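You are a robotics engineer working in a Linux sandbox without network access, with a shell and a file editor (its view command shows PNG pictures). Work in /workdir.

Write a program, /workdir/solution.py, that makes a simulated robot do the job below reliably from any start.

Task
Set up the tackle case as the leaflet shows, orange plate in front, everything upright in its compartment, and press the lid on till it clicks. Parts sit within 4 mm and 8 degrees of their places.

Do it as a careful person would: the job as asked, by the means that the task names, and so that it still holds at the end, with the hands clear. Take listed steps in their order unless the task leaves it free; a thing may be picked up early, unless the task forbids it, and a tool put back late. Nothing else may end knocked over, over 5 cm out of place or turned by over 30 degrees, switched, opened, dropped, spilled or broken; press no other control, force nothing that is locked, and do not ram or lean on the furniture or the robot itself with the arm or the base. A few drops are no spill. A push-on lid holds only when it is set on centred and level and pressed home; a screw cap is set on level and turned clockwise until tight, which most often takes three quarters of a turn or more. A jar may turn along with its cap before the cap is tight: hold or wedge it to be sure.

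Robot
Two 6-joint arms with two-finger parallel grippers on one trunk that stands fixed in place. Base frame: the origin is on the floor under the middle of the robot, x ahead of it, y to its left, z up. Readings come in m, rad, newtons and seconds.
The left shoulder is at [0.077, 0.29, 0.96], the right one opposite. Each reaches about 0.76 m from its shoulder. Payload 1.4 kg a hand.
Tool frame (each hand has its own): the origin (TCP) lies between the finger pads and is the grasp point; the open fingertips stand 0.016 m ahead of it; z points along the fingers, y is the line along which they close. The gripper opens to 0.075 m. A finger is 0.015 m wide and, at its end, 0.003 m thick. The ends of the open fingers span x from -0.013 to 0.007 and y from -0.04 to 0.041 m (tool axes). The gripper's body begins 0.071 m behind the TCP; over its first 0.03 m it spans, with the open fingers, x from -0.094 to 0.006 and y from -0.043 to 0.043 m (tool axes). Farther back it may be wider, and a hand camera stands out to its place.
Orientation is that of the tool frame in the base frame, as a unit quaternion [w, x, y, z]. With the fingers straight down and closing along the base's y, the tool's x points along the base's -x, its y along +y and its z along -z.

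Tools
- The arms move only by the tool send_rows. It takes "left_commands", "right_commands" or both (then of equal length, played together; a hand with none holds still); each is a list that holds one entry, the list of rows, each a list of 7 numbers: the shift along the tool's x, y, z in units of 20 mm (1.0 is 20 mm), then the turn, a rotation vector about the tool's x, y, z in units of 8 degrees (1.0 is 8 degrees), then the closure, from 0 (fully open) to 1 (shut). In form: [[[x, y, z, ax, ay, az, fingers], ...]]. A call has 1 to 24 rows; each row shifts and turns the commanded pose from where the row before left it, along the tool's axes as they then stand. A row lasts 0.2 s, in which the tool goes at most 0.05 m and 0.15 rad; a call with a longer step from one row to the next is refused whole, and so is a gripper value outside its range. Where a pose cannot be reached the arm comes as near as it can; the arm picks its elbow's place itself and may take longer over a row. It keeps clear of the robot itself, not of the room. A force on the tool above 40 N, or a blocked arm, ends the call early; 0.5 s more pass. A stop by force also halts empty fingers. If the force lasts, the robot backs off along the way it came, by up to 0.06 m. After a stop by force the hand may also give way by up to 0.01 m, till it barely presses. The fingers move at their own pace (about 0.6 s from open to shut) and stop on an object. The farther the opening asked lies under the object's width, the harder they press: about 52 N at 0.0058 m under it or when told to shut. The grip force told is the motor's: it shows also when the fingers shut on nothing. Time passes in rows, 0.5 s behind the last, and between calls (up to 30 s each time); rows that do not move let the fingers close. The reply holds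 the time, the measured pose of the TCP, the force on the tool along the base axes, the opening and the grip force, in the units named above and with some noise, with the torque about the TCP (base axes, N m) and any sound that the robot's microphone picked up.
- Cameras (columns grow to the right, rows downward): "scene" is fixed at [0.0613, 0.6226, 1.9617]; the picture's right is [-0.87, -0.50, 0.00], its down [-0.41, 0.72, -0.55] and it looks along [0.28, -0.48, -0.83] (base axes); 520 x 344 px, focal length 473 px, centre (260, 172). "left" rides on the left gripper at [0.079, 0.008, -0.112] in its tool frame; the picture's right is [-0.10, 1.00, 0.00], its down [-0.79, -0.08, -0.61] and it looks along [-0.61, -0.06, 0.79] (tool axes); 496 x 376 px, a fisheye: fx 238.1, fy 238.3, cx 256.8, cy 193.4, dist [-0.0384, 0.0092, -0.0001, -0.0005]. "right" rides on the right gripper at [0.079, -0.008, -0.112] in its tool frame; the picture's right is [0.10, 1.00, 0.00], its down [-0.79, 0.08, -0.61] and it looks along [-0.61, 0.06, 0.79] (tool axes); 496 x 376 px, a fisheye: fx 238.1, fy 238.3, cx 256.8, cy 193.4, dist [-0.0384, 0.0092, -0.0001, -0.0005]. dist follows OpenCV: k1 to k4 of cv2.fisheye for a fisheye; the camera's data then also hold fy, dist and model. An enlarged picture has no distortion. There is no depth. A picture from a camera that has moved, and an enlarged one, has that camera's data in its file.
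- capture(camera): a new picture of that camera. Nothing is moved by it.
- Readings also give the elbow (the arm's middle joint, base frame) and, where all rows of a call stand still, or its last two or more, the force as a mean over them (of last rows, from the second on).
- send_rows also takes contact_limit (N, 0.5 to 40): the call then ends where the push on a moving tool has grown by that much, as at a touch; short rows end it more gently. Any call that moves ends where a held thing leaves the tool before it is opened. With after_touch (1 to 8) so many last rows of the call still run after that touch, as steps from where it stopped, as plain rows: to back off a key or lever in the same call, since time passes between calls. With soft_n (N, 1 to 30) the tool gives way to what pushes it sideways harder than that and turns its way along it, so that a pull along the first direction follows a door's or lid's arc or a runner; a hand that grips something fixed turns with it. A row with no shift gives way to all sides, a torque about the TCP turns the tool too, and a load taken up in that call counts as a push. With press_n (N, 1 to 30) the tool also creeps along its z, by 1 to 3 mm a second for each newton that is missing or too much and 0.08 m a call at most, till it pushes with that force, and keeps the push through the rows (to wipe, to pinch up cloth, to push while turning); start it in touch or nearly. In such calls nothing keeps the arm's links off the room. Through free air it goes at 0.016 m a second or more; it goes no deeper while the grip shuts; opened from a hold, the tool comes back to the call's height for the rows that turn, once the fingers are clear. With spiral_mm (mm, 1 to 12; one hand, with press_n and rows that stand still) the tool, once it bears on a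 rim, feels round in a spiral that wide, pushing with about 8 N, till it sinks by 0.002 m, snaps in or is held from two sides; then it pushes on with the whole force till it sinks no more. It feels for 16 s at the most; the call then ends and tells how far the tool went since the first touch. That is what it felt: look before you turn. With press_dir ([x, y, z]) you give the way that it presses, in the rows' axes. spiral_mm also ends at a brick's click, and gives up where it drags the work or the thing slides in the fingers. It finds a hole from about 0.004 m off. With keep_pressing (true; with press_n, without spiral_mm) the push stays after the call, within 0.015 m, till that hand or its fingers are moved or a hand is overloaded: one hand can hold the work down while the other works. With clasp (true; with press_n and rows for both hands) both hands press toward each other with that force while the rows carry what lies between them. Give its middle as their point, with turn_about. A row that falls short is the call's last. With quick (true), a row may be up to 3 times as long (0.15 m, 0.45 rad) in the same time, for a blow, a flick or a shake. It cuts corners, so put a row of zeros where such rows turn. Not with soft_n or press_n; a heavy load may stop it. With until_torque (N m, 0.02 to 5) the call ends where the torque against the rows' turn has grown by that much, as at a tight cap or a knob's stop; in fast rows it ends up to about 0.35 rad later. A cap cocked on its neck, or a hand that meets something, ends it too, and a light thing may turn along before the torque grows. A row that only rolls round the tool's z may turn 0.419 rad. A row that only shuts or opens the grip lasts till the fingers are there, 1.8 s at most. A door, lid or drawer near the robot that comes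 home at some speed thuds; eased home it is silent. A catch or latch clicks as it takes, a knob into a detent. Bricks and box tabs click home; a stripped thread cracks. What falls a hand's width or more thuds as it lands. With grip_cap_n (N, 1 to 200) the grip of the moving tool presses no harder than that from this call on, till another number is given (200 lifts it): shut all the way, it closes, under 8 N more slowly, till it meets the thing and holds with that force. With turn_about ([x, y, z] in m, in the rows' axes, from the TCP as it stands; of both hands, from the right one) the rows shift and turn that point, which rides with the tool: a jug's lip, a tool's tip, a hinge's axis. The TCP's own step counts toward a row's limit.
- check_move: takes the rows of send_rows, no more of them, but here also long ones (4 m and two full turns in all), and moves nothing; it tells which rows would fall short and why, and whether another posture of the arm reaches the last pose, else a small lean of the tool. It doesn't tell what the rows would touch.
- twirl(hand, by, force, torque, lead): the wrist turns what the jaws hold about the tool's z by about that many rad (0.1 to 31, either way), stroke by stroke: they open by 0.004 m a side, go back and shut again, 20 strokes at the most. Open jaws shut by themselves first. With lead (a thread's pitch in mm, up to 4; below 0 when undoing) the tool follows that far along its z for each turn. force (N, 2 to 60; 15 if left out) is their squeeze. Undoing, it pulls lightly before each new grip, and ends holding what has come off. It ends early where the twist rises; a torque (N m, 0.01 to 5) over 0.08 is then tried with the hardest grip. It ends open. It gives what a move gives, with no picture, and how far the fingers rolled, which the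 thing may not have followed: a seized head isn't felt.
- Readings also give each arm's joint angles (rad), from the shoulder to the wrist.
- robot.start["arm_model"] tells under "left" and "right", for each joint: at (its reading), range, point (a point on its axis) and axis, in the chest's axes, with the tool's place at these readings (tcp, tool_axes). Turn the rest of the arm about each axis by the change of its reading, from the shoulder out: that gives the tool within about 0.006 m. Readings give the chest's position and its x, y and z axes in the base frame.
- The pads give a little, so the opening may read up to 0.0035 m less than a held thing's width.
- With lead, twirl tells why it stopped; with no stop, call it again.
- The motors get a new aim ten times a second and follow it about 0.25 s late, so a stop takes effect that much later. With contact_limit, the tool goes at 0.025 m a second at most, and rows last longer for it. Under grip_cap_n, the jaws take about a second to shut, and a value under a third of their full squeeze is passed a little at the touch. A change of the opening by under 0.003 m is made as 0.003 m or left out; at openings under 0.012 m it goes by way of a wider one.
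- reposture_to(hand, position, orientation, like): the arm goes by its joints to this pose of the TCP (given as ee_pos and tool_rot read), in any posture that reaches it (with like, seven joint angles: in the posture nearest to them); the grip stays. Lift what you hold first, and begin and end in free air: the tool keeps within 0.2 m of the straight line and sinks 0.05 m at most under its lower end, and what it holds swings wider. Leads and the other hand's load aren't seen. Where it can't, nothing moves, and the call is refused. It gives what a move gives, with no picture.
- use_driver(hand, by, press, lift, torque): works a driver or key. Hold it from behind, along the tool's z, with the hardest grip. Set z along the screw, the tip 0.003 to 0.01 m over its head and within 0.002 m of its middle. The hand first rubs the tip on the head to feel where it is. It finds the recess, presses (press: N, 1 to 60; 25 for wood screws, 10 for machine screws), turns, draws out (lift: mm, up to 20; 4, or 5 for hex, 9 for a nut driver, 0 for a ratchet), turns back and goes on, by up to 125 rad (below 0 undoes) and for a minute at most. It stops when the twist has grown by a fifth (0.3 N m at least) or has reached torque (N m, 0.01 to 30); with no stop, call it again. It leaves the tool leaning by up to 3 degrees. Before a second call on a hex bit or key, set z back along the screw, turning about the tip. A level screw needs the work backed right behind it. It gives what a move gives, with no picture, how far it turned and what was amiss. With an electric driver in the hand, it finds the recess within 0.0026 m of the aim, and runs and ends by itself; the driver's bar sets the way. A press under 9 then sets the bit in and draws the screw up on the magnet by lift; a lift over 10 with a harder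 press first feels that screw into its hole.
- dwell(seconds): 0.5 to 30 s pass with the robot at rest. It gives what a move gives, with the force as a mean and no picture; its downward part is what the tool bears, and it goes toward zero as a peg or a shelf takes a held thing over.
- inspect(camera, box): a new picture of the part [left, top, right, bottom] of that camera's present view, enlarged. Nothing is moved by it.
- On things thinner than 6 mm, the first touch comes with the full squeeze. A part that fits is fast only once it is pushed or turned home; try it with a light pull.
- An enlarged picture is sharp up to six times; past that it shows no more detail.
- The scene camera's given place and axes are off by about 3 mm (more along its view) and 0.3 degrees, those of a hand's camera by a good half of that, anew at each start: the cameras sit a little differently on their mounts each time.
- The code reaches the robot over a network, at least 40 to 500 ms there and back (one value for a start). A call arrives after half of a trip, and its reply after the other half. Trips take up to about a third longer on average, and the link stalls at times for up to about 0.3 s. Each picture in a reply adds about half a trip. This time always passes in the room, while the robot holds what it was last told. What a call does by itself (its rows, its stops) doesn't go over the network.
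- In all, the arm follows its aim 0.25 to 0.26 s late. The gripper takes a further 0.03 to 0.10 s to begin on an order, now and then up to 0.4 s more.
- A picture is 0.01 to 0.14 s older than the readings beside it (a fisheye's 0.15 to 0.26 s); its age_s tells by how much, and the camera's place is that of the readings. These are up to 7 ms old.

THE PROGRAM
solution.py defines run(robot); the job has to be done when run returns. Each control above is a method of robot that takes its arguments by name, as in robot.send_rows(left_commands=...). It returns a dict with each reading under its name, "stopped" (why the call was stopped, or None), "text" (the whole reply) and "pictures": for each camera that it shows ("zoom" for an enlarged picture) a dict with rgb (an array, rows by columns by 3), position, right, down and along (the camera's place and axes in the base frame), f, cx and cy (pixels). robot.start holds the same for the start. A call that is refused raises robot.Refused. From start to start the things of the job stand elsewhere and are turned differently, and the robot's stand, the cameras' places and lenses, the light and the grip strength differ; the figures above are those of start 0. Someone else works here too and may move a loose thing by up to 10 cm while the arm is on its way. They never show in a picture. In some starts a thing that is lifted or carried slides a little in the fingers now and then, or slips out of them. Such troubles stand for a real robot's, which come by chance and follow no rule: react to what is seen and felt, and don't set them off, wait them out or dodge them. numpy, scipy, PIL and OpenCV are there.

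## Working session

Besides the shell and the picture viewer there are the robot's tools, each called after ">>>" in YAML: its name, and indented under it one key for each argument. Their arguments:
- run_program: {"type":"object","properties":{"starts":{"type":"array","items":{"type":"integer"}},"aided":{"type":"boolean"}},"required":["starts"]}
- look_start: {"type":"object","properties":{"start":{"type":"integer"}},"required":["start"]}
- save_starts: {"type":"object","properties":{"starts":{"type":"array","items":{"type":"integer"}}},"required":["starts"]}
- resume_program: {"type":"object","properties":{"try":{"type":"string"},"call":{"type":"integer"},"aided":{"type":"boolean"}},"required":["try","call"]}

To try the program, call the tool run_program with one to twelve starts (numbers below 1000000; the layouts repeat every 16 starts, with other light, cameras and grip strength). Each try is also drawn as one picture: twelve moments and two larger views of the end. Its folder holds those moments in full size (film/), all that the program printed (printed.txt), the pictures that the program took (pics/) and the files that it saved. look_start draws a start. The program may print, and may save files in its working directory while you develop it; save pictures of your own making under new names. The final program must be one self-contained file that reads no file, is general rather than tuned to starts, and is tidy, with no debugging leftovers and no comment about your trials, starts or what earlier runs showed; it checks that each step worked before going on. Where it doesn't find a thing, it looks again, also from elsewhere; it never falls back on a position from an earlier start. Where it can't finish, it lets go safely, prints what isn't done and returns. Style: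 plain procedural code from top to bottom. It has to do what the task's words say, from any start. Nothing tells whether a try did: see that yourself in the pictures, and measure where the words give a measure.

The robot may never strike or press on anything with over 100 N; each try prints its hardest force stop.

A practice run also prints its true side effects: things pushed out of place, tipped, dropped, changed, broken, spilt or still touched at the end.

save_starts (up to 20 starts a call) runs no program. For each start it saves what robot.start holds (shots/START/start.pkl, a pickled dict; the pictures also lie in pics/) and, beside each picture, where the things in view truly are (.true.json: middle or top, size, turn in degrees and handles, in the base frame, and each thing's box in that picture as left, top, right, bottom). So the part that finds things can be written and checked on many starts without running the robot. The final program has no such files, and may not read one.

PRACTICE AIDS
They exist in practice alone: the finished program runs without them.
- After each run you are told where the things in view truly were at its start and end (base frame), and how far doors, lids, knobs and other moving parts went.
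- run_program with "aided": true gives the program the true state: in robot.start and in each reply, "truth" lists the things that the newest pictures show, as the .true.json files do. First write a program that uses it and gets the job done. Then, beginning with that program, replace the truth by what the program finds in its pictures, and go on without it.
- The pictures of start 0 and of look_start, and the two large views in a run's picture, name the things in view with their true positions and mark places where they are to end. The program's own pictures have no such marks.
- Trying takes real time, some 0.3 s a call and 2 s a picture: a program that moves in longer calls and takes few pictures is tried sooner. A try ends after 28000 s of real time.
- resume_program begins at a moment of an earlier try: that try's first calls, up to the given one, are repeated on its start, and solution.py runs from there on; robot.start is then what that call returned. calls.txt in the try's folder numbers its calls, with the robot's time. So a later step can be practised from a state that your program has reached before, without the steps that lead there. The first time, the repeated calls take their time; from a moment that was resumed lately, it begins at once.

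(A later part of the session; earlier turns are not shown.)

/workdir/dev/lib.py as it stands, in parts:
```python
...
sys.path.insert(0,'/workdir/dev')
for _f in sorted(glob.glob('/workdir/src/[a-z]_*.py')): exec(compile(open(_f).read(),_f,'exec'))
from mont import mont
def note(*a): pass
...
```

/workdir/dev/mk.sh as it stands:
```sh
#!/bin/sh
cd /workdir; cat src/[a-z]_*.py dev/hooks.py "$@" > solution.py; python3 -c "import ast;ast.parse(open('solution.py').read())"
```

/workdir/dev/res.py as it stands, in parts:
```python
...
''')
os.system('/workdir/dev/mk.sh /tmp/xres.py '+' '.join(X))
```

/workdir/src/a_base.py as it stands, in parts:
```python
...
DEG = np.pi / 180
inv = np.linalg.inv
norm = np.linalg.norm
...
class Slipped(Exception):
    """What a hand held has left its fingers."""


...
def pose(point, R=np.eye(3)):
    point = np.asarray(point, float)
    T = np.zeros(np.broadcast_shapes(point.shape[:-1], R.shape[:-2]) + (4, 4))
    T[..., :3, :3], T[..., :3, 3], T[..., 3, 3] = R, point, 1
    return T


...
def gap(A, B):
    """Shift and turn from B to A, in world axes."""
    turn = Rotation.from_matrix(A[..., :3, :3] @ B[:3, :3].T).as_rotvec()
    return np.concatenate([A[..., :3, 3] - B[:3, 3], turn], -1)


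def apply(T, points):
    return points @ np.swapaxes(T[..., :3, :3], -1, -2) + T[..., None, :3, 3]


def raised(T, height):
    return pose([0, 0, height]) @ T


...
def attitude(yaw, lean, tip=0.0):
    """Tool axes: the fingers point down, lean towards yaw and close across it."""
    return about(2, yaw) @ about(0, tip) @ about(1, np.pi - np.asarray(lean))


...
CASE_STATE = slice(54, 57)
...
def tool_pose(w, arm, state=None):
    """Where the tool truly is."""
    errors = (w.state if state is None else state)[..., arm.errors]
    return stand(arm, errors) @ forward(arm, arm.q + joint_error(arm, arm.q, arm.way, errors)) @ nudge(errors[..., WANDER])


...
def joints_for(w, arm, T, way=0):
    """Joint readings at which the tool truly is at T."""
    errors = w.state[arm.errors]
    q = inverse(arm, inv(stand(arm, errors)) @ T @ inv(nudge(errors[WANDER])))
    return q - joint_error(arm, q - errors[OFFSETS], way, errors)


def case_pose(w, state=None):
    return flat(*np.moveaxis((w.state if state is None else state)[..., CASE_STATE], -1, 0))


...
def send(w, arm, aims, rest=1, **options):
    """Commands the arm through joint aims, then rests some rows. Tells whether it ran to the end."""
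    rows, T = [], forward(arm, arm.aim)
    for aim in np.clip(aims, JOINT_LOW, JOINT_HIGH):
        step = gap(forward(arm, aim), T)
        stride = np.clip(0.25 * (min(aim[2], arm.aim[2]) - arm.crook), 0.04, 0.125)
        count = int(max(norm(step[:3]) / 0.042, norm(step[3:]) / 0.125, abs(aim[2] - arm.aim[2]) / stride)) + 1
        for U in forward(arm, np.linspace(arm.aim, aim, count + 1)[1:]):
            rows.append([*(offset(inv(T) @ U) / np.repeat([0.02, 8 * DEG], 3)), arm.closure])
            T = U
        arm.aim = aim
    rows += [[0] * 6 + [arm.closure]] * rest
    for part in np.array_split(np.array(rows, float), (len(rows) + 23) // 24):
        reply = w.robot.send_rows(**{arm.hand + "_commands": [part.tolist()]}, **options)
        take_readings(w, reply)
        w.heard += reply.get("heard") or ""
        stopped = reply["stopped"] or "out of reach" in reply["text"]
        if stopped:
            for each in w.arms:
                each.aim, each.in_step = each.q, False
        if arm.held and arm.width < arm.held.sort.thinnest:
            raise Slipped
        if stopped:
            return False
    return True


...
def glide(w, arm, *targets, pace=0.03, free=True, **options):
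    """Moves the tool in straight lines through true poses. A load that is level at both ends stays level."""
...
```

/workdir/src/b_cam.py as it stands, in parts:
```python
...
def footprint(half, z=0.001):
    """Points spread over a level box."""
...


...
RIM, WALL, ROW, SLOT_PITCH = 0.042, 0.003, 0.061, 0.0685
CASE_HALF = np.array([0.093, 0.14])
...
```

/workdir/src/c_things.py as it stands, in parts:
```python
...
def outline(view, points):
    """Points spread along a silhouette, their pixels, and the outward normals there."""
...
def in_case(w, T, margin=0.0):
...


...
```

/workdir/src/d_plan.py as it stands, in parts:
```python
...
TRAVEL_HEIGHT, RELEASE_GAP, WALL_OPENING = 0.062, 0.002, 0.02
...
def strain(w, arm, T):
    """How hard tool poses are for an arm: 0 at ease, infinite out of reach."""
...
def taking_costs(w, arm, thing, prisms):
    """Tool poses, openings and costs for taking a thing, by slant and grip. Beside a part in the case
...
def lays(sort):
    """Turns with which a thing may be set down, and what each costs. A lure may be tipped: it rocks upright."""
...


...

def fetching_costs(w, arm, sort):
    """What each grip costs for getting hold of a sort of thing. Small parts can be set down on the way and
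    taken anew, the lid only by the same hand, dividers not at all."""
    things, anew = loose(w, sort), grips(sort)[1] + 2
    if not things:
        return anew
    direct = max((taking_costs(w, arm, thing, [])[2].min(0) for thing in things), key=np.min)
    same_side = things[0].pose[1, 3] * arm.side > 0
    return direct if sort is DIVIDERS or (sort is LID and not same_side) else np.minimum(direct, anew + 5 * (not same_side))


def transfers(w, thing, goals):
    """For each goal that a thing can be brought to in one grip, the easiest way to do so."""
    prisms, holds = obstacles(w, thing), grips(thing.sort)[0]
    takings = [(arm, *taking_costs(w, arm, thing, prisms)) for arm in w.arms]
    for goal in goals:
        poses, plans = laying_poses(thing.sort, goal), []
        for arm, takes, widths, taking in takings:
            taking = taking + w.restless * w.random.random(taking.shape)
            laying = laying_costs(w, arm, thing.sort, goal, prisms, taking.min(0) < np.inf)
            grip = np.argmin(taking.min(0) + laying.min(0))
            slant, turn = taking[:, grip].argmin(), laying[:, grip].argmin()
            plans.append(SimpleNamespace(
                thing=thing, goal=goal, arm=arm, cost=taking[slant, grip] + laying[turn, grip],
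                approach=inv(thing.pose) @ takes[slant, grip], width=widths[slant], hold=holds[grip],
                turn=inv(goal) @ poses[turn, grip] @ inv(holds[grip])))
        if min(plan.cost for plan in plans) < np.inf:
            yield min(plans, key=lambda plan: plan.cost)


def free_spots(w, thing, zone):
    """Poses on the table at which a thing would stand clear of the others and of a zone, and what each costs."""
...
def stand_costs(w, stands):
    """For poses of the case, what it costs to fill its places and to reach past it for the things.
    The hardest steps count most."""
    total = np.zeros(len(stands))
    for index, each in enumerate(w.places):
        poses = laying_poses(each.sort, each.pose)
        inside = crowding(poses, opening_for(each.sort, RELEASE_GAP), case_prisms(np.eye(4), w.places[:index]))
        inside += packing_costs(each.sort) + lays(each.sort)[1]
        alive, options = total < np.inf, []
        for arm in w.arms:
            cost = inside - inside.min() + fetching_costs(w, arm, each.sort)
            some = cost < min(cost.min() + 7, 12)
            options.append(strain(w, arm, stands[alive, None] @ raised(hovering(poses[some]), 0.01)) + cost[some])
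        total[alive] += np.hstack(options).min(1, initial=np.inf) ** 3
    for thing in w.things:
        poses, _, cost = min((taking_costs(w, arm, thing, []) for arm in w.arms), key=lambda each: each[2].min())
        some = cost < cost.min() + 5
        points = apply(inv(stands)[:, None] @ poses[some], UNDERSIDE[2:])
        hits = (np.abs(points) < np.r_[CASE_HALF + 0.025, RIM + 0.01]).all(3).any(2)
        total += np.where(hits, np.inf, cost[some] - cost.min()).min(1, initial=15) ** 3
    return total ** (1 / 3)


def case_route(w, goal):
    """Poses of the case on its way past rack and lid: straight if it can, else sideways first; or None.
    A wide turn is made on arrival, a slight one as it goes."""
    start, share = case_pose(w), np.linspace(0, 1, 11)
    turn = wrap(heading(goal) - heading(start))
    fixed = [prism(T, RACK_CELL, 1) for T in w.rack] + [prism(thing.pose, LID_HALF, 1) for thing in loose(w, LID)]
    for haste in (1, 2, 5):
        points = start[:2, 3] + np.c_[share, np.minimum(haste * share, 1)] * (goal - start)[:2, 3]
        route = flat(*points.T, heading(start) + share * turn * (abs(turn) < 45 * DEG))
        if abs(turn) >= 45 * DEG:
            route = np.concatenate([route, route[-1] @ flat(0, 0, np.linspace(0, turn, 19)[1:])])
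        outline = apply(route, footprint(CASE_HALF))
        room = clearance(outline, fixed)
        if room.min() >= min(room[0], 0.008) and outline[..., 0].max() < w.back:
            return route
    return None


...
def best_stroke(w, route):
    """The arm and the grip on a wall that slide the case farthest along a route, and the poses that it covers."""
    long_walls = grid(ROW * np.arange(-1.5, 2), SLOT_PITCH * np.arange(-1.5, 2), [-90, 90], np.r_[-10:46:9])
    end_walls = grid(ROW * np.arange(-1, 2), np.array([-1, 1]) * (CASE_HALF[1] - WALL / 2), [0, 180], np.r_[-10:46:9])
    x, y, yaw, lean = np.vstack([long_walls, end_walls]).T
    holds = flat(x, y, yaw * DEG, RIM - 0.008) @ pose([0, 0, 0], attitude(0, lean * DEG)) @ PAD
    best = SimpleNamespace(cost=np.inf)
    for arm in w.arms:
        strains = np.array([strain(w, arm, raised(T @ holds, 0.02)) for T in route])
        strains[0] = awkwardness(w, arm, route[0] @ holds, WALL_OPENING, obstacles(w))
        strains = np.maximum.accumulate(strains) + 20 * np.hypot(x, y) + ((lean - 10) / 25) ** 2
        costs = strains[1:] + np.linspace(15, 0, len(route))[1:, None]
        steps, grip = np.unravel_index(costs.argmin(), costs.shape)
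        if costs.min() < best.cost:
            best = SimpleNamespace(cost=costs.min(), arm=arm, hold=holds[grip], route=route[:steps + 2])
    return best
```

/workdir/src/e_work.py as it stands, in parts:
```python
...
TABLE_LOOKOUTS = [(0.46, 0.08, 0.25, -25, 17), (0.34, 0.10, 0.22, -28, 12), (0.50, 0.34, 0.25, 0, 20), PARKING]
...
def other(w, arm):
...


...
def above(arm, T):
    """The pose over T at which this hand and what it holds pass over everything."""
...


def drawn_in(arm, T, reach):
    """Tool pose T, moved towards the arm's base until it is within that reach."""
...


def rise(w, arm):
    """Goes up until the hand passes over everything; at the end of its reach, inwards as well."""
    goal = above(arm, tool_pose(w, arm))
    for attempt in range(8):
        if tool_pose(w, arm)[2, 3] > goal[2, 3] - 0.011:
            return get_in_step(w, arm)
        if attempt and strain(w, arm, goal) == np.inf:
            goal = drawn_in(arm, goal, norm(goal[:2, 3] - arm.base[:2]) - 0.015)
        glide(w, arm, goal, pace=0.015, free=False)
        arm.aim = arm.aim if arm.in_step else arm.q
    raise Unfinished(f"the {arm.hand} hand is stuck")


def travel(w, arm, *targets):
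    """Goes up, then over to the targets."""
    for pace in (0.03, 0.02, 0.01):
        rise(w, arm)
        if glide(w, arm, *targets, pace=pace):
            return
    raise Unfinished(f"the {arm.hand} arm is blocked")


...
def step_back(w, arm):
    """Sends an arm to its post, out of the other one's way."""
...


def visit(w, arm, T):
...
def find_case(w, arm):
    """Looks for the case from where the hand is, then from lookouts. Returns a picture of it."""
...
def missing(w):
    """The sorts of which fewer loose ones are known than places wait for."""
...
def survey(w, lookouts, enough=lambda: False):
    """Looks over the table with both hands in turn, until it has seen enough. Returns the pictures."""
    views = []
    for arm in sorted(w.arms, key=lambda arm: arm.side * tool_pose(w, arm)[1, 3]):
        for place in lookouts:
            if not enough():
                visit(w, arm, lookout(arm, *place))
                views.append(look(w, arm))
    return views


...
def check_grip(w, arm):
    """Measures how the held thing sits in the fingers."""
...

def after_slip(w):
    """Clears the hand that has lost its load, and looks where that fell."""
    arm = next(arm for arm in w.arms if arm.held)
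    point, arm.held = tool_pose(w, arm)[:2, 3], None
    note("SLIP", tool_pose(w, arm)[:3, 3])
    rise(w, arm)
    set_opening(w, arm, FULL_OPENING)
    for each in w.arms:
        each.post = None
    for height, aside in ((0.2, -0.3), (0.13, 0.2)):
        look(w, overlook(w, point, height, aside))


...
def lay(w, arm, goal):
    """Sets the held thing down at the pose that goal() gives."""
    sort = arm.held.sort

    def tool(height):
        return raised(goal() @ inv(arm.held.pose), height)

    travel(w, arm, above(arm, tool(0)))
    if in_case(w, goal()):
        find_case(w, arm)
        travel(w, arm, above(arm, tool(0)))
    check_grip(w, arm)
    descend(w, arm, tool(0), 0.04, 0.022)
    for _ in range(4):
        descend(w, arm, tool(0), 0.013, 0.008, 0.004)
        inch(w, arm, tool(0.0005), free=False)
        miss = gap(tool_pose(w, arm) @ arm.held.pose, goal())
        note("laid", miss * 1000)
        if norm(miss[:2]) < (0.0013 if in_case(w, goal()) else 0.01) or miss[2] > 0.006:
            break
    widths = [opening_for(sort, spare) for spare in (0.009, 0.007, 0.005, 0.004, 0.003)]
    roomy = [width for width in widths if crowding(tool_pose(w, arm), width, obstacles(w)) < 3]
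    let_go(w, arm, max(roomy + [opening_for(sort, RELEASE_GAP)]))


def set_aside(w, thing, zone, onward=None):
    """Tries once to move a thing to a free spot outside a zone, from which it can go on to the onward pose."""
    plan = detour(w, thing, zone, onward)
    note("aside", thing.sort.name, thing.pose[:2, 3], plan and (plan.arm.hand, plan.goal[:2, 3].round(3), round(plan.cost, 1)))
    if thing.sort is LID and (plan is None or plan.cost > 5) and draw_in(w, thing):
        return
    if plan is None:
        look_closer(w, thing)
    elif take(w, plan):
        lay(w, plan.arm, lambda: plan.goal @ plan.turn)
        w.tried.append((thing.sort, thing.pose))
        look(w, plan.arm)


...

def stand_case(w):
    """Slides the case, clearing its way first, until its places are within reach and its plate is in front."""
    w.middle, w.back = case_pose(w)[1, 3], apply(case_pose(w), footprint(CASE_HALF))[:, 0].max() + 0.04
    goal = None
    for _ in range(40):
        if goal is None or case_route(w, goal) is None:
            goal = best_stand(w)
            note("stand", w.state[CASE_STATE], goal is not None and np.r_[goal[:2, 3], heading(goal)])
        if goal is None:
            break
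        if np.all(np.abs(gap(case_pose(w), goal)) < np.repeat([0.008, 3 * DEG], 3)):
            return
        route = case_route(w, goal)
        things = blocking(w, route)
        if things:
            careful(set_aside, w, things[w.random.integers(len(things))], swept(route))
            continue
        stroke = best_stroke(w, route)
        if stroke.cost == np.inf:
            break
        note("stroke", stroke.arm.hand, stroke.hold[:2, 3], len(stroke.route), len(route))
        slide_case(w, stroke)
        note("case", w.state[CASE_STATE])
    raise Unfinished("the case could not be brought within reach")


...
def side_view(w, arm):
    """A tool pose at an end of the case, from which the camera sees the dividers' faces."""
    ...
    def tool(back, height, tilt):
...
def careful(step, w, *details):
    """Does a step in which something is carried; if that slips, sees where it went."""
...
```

```bash
cd /workdir; sed -n 331,610p src/e_work.py; cat dev/hooks.py
```

```text
    w.middle, w.back = case_pose(w)[1, 3], apply(case_pose(w), footprint(CASE_HALF))[:, 0].max() + 0.04
    goal = None
    for _ in range(40):
        if goal is None or case_route(w, goal) is None:
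            goal = best_stand(w)
            note("stand", w.state[CASE_STATE], goal is not None and np.r_[goal[:2, 3], heading(goal)])
        if goal is None:
            break
        if np.all(np.abs(gap(case_pose(w), goal)) < np.repeat([0.008, 3 * DEG], 3)):
            return
        route = case_route(w, goal)
        things = blocking(w, route)
        if things:
            careful(set_aside, w, things[w.random.integers(len(things))], swept(route))
            continue
        stroke = best_stroke(w, route)
        if stroke.cost == np.inf:
            break
        note("stroke", stroke.arm.hand, stroke.hold[:2, 3], len(stroke.route), len(route))
        slide_case(w, stroke)
        note("case", w.state[CASE_STATE])
    raise Unfinished("the case could not be brought within reach")


def set_up_case(w):
    """Finds the case and everything else, and stands the case within reach with its plate in front."""
    for arm in w.arms:
        calibrate(w, arm)
    if not plate_in_front(w, nearer(w, w.state[CASE_STATE])):
        w.state[CASE_STATE][2] += np.pi
    w.edge = table_edge(survey(w, TABLE_LOOKOUTS))
    w.things = [thing for thing in w.things if thing.pose[0, 3] > w.edge]
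    survey(w, MORE_LOOKOUTS, lambda: not missing(w))
    note("missing", [sort.name for sort in missing(w)], len(w.things), len(w.rack), w.edge)
    stand_case(w)


# ---------------------------------------------------------------- dividers

def side_view(w, arm):
    """A tool pose at an end of the case, from which the camera sees the dividers' faces."""
    return case_pose(w) @ pose([0, 0.21 * arm.side, 0.235], attitude(-arm.side * np.pi / 2, 40 * DEG))


def watch_divider(w, arm):
    """Measures the held divider with the other hand's camera, which sees it from the side."""
    watcher = other(w, arm)
    track_case(w, snap(w, watcher))
    T = measure(w, watcher, DIVIDERS.parts, tool_pose(w, arm) @ arm.held.pose, [0.005, 0, 0.004, 0, 0.12, 0])
    if T is not None:
        note("watched", offset(inv(tool_pose(w, arm) @ arm.held.pose) @ T) * 1000)
        arm.held.pose = inv(tool_pose(w, arm)) @ T
    return T is not None


def seated(w, watcher, target):
    """Looks whether a slot holds its divider, and no higher than it should."""
    view = find_case(w, watcher)
    T = case_pose(w) @ target.pose
    view = snap(w, watcher, T[:3, 3] + [0, 0, 0.025], 0.045)
    face, over = [share_of(view, "orange", apply(T, grid(np.linspace(-0.018, 0.018, 9), [-0.001 * watcher.side], heights)))
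                  for heights in ([0.015, 0.025, 0.033], [0.039])]
    note("seated", face, over)
    return face > 0.7 and not over > 0.3


def slot_in(w, plan, target):
    """Leads the held divider into its slot: near corner first, then against that wall until the far one drops."""
    arm, watcher = plan.arm, other(w, plan.arm)

    def tool(back, height, tilt):
        slot = pose(target.pose[:3, 3] * [1, 1, 0] + [back, aside, height], about(1, -tilt * DEG))
        return case_pose(w) @ slot @ plan.turn @ inv(arm.held.pose)

    def astray():
        return (inv(case_pose(w) @ target.pose) @ tool_pose(w, arm) @ arm.held.pose)[1, 3]

    def sunk(depth):
        return RIM - (tool_pose(w, arm) @ arm.held.pose)[2, 3] > depth

    for back, aside in 0.001 * np.array([(0, 0), (0, 0), (-1, -1), (0, 1), (-2, 0), (1.5, 0), (0, -2), (0, 2)]):
        visit(w, arm, above(arm, tool(back, RIM, 3)))
        watcher.post = side_view(w, watcher)
        step_back(w, watcher)
        find_case(w, arm)
        travel(w, arm, above(arm, tool(back, RIM, 3)))
        descend(w, arm, tool(back, RIM, 3), 0.014, 0.01)
        track_case(w, snap(w, arm))
        watch_divider(w, arm)
        for _ in range(4):
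            descend(w, arm, tool(back, RIM, 3), 0.007, 0.004)
            if abs(astray() - aside) < 0.001:
                break
        for step in ((back, RIM - 0.005, 3), (-0.003, RIM - 0.007, 2), (-0.002, RIM - 0.016, 0)):
            inch(w, arm, tool(*step), 0.0007, pace=0.004, free=False)
            note("slot", offset(inv(case_pose(w) @ target.pose) @ tool_pose(w, arm) @ arm.held.pose @ inv(plan.turn)) * 1000)
            if sunk(0.008):
                break
        loosen_case(w, 0.001, 0.005)
        if sunk(0.008) and abs(astray()) < 0.003:
            glide(w, arm, tool(0, CASE_FLOOR - 0.01, 0), pace=0.008, free=False)
            glide(w, arm, tool(0, CASE_FLOOR, 0), pace=0.008, free=False)
            note("depth", astray() * 1000)
            if sunk(0.03) and abs(astray()) < 0.0028:
                break
    else:
        raise Unfinished("a divider does not go into its slot")
    let_go(w, arm, opening_for(DIVIDERS, 0.007))


# ---------------------------------------------------------------- the lid

def draw_in(w, lid):
    """Drags a lid that lies awkwardly far off a little nearer. Tells whether there was a way to."""
    arm, planned = nearer(w, lid.pose[:2, 3]), lid.pose
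    pull = best_pull(w, arm, lid) if norm(planned[:2, 3] - arm.base[:2]) > 0.57 else None
    if pull is None:
        return False
    note("pull", planned[:2, 3], heading(planned), pull[0][:3, 3], pull[1][:3, 3], np.arccos(-pull[0][2, 2]) / DEG)
    visit(w, arm, hovering(pull[0]))
    set_opening(w, arm, FULL_OPENING)
    if still_there(w, arm, lid) and norm(gap(lid.pose, planned)[:2]) < 0.01:
        shift = pose([*gap(lid.pose, planned)[:2], 0])
        set_opening(w, arm, 0)
        descend(w, arm, shift @ pull[0], 0.025, 0.012, 0)
        glide(w, arm, shift @ pull[1], pace=0.008, free=False)
        note("pulled", gap(tool_pose(w, arm), shift @ pull[1])[:3] * 1000)
        let_go(w, arm, 0)
        set_opening(w, arm, FULL_OPENING)
        forget(w, lid)
    look(w, arm)
    return True


def press_on(w, plan, target):
    """Sets the held lid on, in a loose grip that lets it settle, and presses it. Tells whether it clicked."""
    arm = plan.arm

    def tool(height):
        return raised(case_pose(w) @ target.pose @ plan.turn @ inv(arm.held.pose), height)

    visit(w, arm, above(arm, tool(0)))
    if not track_case(w, snap(w, arm)):
        step_back(w, arm)
        find_case(w, other(w, arm))
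        visit(w, arm, above(arm, tool(0)))
    check_grip(w, arm)
    descend(w, arm, tool(0), 0.028, 0.022)
    track_case(w, snap(w, arm))
    for _ in range(5):
        descend(w, arm, tool(0), 0.018, 0.014)
        miss = gap(tool_pose(w, arm), tool(0))
        note("over", miss * 1000)
        if norm(miss[:2]) < 0.0014 and abs(miss[5]) < 0.01:
            break
    for height in (0.007, -0.001):
        inch(w, arm, tool(height), 0.0007, free=False, grip_cap_n=6)
        note("lid", gap(tool_pose(w, arm), tool(0)) * 1000)
    w.heard = ""
    for push in ({"press_n": 18}, {"press_n": 26, "spiral_mm": 5}):
        if "snap" not in w.heard:
            send(w, arm, [arm.aim], rest=10, grip_cap_n=50, press_dir=(-tool_pose(w, arm)[2, :3]).tolist(), **push)
            arm.aim, arm.in_step = arm.q, False
            note("pressed", gap(tool_pose(w, arm), tool(0)) * 1000)
    loosen_case(w, 0.001, 0.005)
    left = tool_pose(w, arm) @ arm.held.pose
    w.things.append(SimpleNamespace(sort=LID, pose=flat(*left[:2, 3], heading(left), RIM - 0.002), doubt=0.0, merit=1.0))
    let_go(w, arm, opening_for(LID, 0.01))
    return "snap" in w.heard


# ---------------------------------------------------------------- packing

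def overlook(w, point, height, aside):
    """Brings the nearer hand to where its camera looks steeply down on a point; returns its arm."""
    arm = nearer(w, point)
    out = point - arm.base[:2]
    reach = np.clip(norm(out), 0.25, 0.6)
    yaw, lean = np.arctan2(out[1], out[0]), np.interp(reach, [0.42, 0.6], [8, 36]) * DEG
    visit(w, arm, pose([*(arm.base[:2] + out / norm(out) * reach), height], attitude(yaw + aside, lean)))
    return arm


def in_place(w, target, allowed):
    """Looks whether a place holds its part; in doubt, a second time from elsewhere."""
    misses = []
    for height, aside, share in ((0.12, 0, 0.8), (0.1, 0.3, 1)):
        arm = overlook(w, (case_pose(w) @ target.pose)[:2, 3], height, aside)
        view = find_case(w, arm)
        T = measure(w, arm, target.sort.parts, case_pose(w) @ target.pose, standing(target.sort, 0.003))
        if T is not None:
            misses.append(offset(inv(case_pose(w) @ target.pose) @ T))
            note("in place", target.sort.name, misses[-1] * 1000, true_miss(target))
            miss = np.mean(misses, 0) / (share * allowed)
            if norm(miss[:2]) < 1 and abs(miss[2]) < 1.5 and abs(miss[5]) < 32:
                return True
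    notice(w, view)
    return False


def careful(step, w, *details):
    """Does a step in which something is carried; if that slips, sees where it went."""
    try:
        step(w, *details)
    except Slipped:
        after_slip(w)


def put_in(w, plan, target, allowed):
    """Carries out a plan for filling a place, and checks the outcome."""
    if not take(w, plan):
        return
    if target.sort is LID:
        target.filled = press_on(w, plan, target)
    elif target.sort is DIVIDERS:
        slot_in(w, plan, target)
        target.filled = seated(w, other(w, plan.arm), target)
    else:
        lay(w, plan.arm, lambda: case_pose(w) @ target.pose @ plan.turn)
        target.filled = in_place(w, target, allowed)
    if not target.filled:
        look(w, plan.arm)


def pack(w, target):
    """Brings a part to its place, by way of a nearer spot if one grip will not do."""
    if target.sort is not DIVIDERS:
        for arm in w.arms:
            arm.post = None
    for attempt in range(10):
        w.restless = 0.7 * attempt
        goal, allowed = case_pose(w) @ target.pose, min(0.0027 + 0.0002 * attempt, 0.0035)
        limit = 5 + 5 * attempt if target.sort is LID else 16
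        things = find(w, target.sort)
        things = [thing for thing in things if in_case(w, thing.pose)] or things
        plans = [plan for thing in things for plan in transfers(w, thing, [goal]) if plan.cost < limit]
        plan = min(plans, key=lambda plan: plan.cost, default=None)
        note("pack", target.sort.name, plan and (plan.arm.hand, plan.thing.pose[:2, 3].round(3), round(plan.cost, 1),
             round(np.arccos(-plan.hold[2, 2]) / DEG)))
        if plan is None and in_case(w, things[0].pose) and target.sort not in (DIVIDERS, LID):
            target.filled = in_place(w, target, 0.0035)
        if plan is None and not target.filled:
            careful(set_aside, w, things[0], [], goal)
        elif plan:
            careful(put_in, w, plan, target, allowed)
        if target.filled:
            w.things = [thing for thing in w.things if norm(gap(thing.pose, goal)[:2]) > 0.015]
            checkpoint(w)
            return
    raise Unfinished(f"the {target.sort.name} could not be put in its place")


def do_job(w):
    set_up_case(w)
    checkpoint(w)
    fill_case(w)


def fill_case(w):
    for target in w.places:
        if not target.filled:
            pack(w, target)


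def run(robot):
    w = begin(robot)
    try:
        do_job(w)
    except Unfinished as reason:
        print("Not done:", reason)
    for arm in w.arms:
        if arm.held:
            lay(w, arm, lambda: arm.held.home)
        arm.post = None
        step_back(w, arm)


# ================= dev hooks
import pickle, time, traceback
np.set_printoptions(precision=3,suppress=True,linewidth=220)
class Tap:
    def __init__(s,robot): s.r=robot; s.start=robot.start; s.Refused=robot.Refused; s.log=[]; s.w=None; s.truth=robot.start.get('truth'); s.npic=0
    def __getattr__(s,name):
        def f(**k):
            t0=time.time(); r=getattr(s.r,name)(**k); r2=dict(r); r2['wall']=(t0,time.time())
            if r.get('pictures'):
                s.npic+=1; r2['pictures']={c:{**p,'rgb':cv2.imencode('.png',p['rgb'])[1]} for c,p in r['pictures'].items()}
            if 'truth' in r: s.truth=r['truth']
            if r.get('stopped'): note('STOP',r['stopped'])
            for l in r.get('text','').split('\n'):
                if any(x in l for x in('sound','click','thud','hear')): note('TEXT',l)
            w=s.w
            if w is not None and r.get('pictures'): r2['world']=pickle.dumps(dict(things=[(t.sort.name,t.pose) for t in w.things],filled=[p.filled for p in w.places],held=[a.held and (a.held.sort.name,a.held.pose) for a in w.arms]))
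            s.log.append((name,k,r2,None if w is None else dict(state=w.state.copy(),**({'spread':w.spread.copy()} if r.get('pictures') else {}),arms=[{k:getattr(a,k) for k in('q','aim','way','width','cast','closure')} for a in w.arms]))); return r
        return f
    def save(s): pickle.dump((s.start,s.log),open('log.pkl','wb'))
def at(p,yaw=0,lean=0,tip=0): return pose(p,attitude(yaw*DEG,lean*DEG,tip*DEG))
_begin=begin
def begin(robot):
    w=_begin(robot); robot.w=w; return w
_run=globals().get('run')
def run(robot):
    t=TAP[0]=Tap(robot)
    try: (globals().get('exp') or _run)(t)
    except Exception: print(traceback.format_exc()[-1500:])
    finally: t.save(); open('notes.txt','w').write('\n'.join(NOTES))
def tru(robot,name): return [t for t in robot.truth if name in t['name']]
def rel(w,arm,T):
    "thing pose in case frame, mm/deg"
    o=offset(inv(case_pose(w))@T); return np.r_[o[:3]*1000,o[3:]/DEG].round(1)
def quick_cal(w,arms):
    w.state[CASE_STATE]=[.55,-.05,0]
    for a in w.arms: get_in_step(w,a); glide(w,a,at([.30,.42*a.side,.24],10*a.side,12))
    for a in arms:
        s=a.side; glide(w,a,at([.46,.08*s,.25],-25*s,17)); balance(w,a); vs=[snap(w,a)]; ok=[spot_case(w,vs[0])]
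        for yaw,lean,h,dx,dy in((-50*s,22,.17,-.06,.05),(15*s,25,.16,-.08,0),(-20*s,40,.2,0,.04)):
            P=w.state[CASE_STATE]; glide(w,a,at([min(P[0]+dx,.48 if lean<30 else .56),np.clip(P[1]*s+dy,0,1)*s,h],yaw,lean)); vs.append(snap(w,a)); ok.append(track_case(w,vs[-1]))
        seat_camera(w,a,vs); print('cal',ok,w.state[CASE_STATE])
        if a is not arms[-1]: glide(w,a,at([.30,.42*s,.24],10*s,12))
def last(robot): return robot.log[-1][2]
NOTES=[]; TAP=[None]
def note(*a):
    NOTES.append(f"{len(TAP[0].log) if TAP[0] else 0} "+' '.join(np.array2string(x,precision=3 if np.abs(x).max()<1.0 else 1,suppress_small=True) if isinstance(x,np.ndarray) else f'{x:.4g}' if isinstance(x,float) else str(x) for x in a))

import io
class _P(pickle.Pickler):
    def persistent_id(s,o):
        if isinstance(o,Tap): return 'robot'
        if isinstance(o,SimpleNamespace) and KINDS.get(getattr(o,'name',None)) is o: return o.name
def checkpoint(w):
    n=len(TAP[0].log)+TAP[0].__dict__.get('base',0); _P(open(f'ck{n}.pkl','wb')).dump(w); note('CK',n)
def restore(robot,path):
    u=type('U',(pickle.Unpickler,),{'persistent_load':lambda s,k: robot if k=='robot' else KINDS[k]})
    w=robot.w=u(open(path,'rb')).load(); robot.base=int(path.split('ck')[-1][:-4]); robot.start0=True; return w

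def true_case(truth):
    c=[t for t in truth if 'case' in t['name']]
    if not c: return None
    T=flat(*c[0]['centre'][:2],(c[0]['yaw']+90)*DEG)@pose([.0015,0,0]); P=np.array([p.pose[:2,3] for p in leaflet()[:6]])
    D=np.array([t['centre'][:2] for t in truth if t['name']=='divider' and t['centre'][2]<.764]).reshape(-1,2)
    if len(D)>2:
        L=apply(inv(T),np.c_[D,0*D[:,0]])[:,:2]; k=norm(L[:,None]-P,axis=2).argmin(1); P=P[k]
        A=np.zeros((len(D),2,3)); A[:,0,0]=A[:,1,1]=1; A[:,0,2]=-P[:,1]; A[:,1,2]=P[:,0]; A=A.reshape(-1,3)
        x=np.linalg.solve(A.T@A+np.diag([1,1,.005]),A.T@(L-P).ravel()); T=T@flat(*x)
    return T
def true_miss(target,truth=None):
    truth=truth or TAP[0].truth; C=truth and true_case(truth)
    if C is None: return None
    G=C@target.pose; t=min((t for t in truth if target.sort.name.split()[-1] in t['name']),key=lambda t:norm(t['centre'][:2]-G[:2,3]),default=None)
    if t is None: return None
    o=offset(inv(G)@flat(*t['centre'][:2],t['yaw']*DEG)); return np.r_[o[:2]*1000,o[5]/DEG*(target.sort.symmetry>0),t['tilt']].round(1)
```

```bash
cd /workdir; cat dev/ed.py; cat > /tmp/e1.py <<'EOF'
import sys; sys.path.insert(0,'/workdir/dev')
from ed import *
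import re
def rep(f,a,b,n=1):
    p='/workdir/src/'+f; s=open(p).read(); assert s.count(a)>=1,(f,a); assert n!=1 or s.count(a)==1,(f,a,s.count(a)); open(p,'w').write(s.replace(a,b))
# slipped knows its arm
rep('a_base.py','raise Slipped\n','raise Slipped(arm)\n')
rep('a_base.py','"""What a hand held has left its fingers."""','"""What a hand held has left its fingers; the argument is its arm."""')
rep('e_work.py','''def after_slip(w):
    """Clears the hand that has lost its load, and looks where that fell."""
    arm = next(arm for arm in w.arms if arm.held)
''','''def after_slip(w, arm):
    """Clears the hand that has lost its load, and looks where that fell."""
''')
rep('e_work.py','''    except Slipped:
        after_slip(w)''','''    except Slipped as slip:
        after_slip(w, *slip.args)''')
# case routes
rep('d_plan.py','outline[..., 0].max() < w.back:','outline[..., 0].max() < max(w.back, outline[0, :, 0].max() + 0.002):')
rep('d_plan.py','''    for index, each in enumerate(w.places):
        poses = laying_poses''','''    for index, each in enumerate(w.places):
        if each.filled:
            continue
        poses = laying_poses''')
rep('d_plan.py','''    best = SimpleNamespace(cost=np.inf)
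    for arm in w.arms:
        strains''','''    best = SimpleNamespace(cost=np.inf)
    for arm in free_arms(w):
        strains''')
rep('d_plan.py','takings = [(arm, *taking_costs(w, arm, thing, prisms)) for arm in w.arms]','takings = [(arm, *taking_costs(w, arm, thing, prisms)) for arm in free_arms(w)]')
rep('d_plan.py','''def fetching_costs(''','''def free_arms(w):
    return [arm for arm in w.arms if not arm.held]


def fetching_costs(''')
rep('e_work.py','''    w.middle, w.back = case_pose(w)[1, 3], apply(case_pose(w), footprint(CASE_HALF))[:, 0].max() + 0.04
    goal = None
''','''    goal = None
''')
rep('e_work.py','''        if np.all(np.abs(gap(case_pose(w), goal)) < np.repeat([0.008, 3 * DEG], 3)):
            return
''','''        if np.all(np.abs(gap(case_pose(w), goal)) < np.repeat([0.008, 3 * DEG], 3)):
            w.stand = case_pose(w)
            return
''')
rep('e_work.py','''def set_up_case(w):''','''def keep_stand(w):
    """Stands the case anew if it has been moved. Tells whether it had."""
    moved = np.any(np.abs(gap(case_pose(w), w.stand)) > np.repeat([0.025, 10 * DEG], 3))
    if moved:
        note("MOVED", w.state[CASE_STATE])
        for arm in w.arms:
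            arm.post = None
        survey(w, TABLE_LOOKOUTS)
        stand_case(w)
    return moved


def arrive(w, arm, tool):
    """Brings a loaded hand over the case, to above the pose that tool() gives once the case has been seen."""
    visit(w, arm, above(arm, tool()))
    find_case(w, arm)
    if keep_stand(w):
        arrive(w, arm, tool)
    visit(w, arm, above(arm, tool()))


def set_up_case(w):''')
rep('e_work.py','''    note("missing", [sort.name for sort in missing(w)], len(w.things), len(w.rack), w.edge)
''','''    note("missing", [sort.name for sort in missing(w)], len(w.things), len(w.rack), w.edge)
    w.middle, w.back = case_pose(w)[1, 3], apply(case_pose(w), footprint(CASE_HALF))[:, 0].max() + 0.04
''')
rep('e_work.py','''    travel(w, arm, above(arm, tool(0)))
    if in_case(w, goal()):
        find_case(w, arm)
        travel(w, arm, above(arm, tool(0)))
    check_grip(w, arm)
''','''    if in_case(w, goal()):
        arrive(w, arm, lambda: tool(0))
    else:
        travel(w, arm, above(arm, tool(0)))
    check_grip(w, arm)
''')
rep('e_work.py','''        visit(w, arm, above(arm, tool(back, RIM, 3)))
        watcher.post = side_view(w, watcher)
        step_back(w, watcher)
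        find_case(w, arm)
        travel(w, arm, above(arm, tool(back, RIM, 3)))
''','''        arrive(w, arm, lambda: tool(back, RIM, 3))
        watcher.post = side_view(w, watcher)
        step_back(w, watcher)
''')
rep('e_work.py','''        w.restless = 0.7 * attempt
''','''        keep_stand(w)
        w.restless = 0.7 * attempt
''')
# reach
rep('e_work.py','''def rise(w, arm):''','''def at_ease(w, arm, T):
    """Tool pose T, moved towards the arm's base until the elbow is well bent."""
    while joints_for(w, arm, T)[2] < 0.7:
        T = drawn_in(arm, T, norm(T[:2, 3] - arm.base[:2]) - 0.01)
    return T


def rise(w, arm):''')
rep('e_work.py','''    """Goes up, then over to the targets."""
    for pace in (0.03, 0.02, 0.01):
        rise(w, arm)
        if glide(w, arm, *targets, pace=pace):
            return
''','''    """Goes up, then over to the target. After a stop it goes on more slowly, and bends a stretched elbow first."""
    for pace in (0.03, 0.02, 0.01, 0.005):
        rise(w, arm)
        if glide(w, arm, T, pace=pace):
            return
        glide(w, arm, at_ease(w, arm, tool_pose(w, arm)), pace=0.003, free=False)
''')
rep('e_work.py','def travel(w, arm, *targets):','def travel(w, arm, T):')
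rep('e_work.py','''    visit(w, arm, pose([*(arm.base[:2] + out / norm(out) * reach), height], attitude(yaw + aside, lean)))
''','''    T = pose([*(arm.base[:2] + out / norm(out) * reach), height], attitude(yaw + aside, lean))
    visit(w, arm, at_ease(w, arm, T))
''')
rep('e_work.py','''def set_aside(w, thing''','''def put_down(w, arm):
    """Lays what a hand holds on a free spot of the table that it reaches with ease."""
    held = arm.held
    spots, costs = free_spots(w, SimpleNamespace(sort=held.sort, pose=tool_pose(w, arm) @ held.pose), [])
    goals = np.vstack([held.home[None], (spots[:, None] @ lays(held.sort)[0]).reshape(-1, 4, 4)])
    costs = np.r_[0, np.repeat(costs, len(lays(held.sort)[0]))]
    costs += sum(strain(w, arm, raised(goals @ inv(held.pose), height)) for height in (0, TRAVEL_HEIGHT))
    lay(w, arm, lambda: goals[costs.argmin()])


def set_aside(w, thing''')
rep('e_work.py','''    except Unfinished as reason:
        print("Not done:", reason)
    for arm in w.arms:
        if arm.held:
            lay(w, arm, lambda: arm.held.home)
        arm.post = None
        step_back(w, arm)
''','''    except (Unfinished, robot.Refused) as reason:
        print(f"Stopped: {reason}. Not in place:", ", ".join(each.sort.name for each in w.places if not each.filled))
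    for arm in sorted(w.arms, key=lambda arm: not arm.held):
        try:
            if arm.held:
                careful(put_down, w, arm)
            arm.post = None
            step_back(w, arm)
        except (Unfinished, robot.Refused) as reason:
            print("The hand could not be cleared:", reason)
''')
EOF
python3 /tmp/e1.py; grep -n "travel(w, arm, .*, .*)" src/e_work.py | head -20; cat >> dev/ed.py <<'EOF'
def rep(f,a,b,n=1):
    p='/workdir/src/'+f; s=open(p).read(); assert s.count(a)>=1,(f,a); assert n!=1 or s.count(a)==1,(f,a,s.count(a)); open(p,'w').write(s.replace(a,b))
EOF
```

```text
def sub(f,a,b,c=1):
    f='/workdir/'+f; s=open(f).read(); assert a in s,(f,a); open(f,'w').write(s.replace(a,b,c))
def between(f,a,b,new):
    f='/workdir/'+f; s=open(f).read(); i=s.index(a); j=s.index(b,i+1) if b else len(s); open(f,'w').write(s[:i]+new+s[j:])
112:            travel(w, arm, lookout(arm, min(x - back, 0.56 if back == 0 else 0.48), max(y * arm.side + aside, 0), *stance))
278:        travel(w, arm, above(arm, tool(0)))
```

```bash
cd /workdir; cat > /tmp/e2.py <<'EOF'
import sys; sys.path.insert(0,'/workdir/dev')
from ed import *
rep('e_work.py','''def stand_case(w):
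    """Slides the case, clearing its way first, until its places are within reach and its plate is in front."""
    goal = None
''','''def stand_case(w, goal=None):
    """Slides the case, clearing its way first, until its places are within reach and its plate is in front."""
''')
rep('e_work.py','''        survey(w, TABLE_LOOKOUTS)
        stand_case(w)
''','''        survey(w, TABLE_LOOKOUTS)
        stand_case(w, w.stand)
''')
rep('e_work.py','for arm in sorted(w.arms, key=lambda arm: arm.side * tool_pose','for arm in sorted(free_arms(w), key=lambda arm: arm.side * tool_pose')
rep('e_work.py','''        find_case(w, other(w, arm))
        visit(w, arm, above(arm, tool(0)))
''','''        find_case(w, other(w, arm))
        keep_stand(w)
        visit(w, arm, above(arm, tool(0)))
''')
EOF
python3 /tmp/e2.py; dev/mk.sh; python3 -m pyflakes solution.py 2>/dev/null | head
```

```text
(no output)
```

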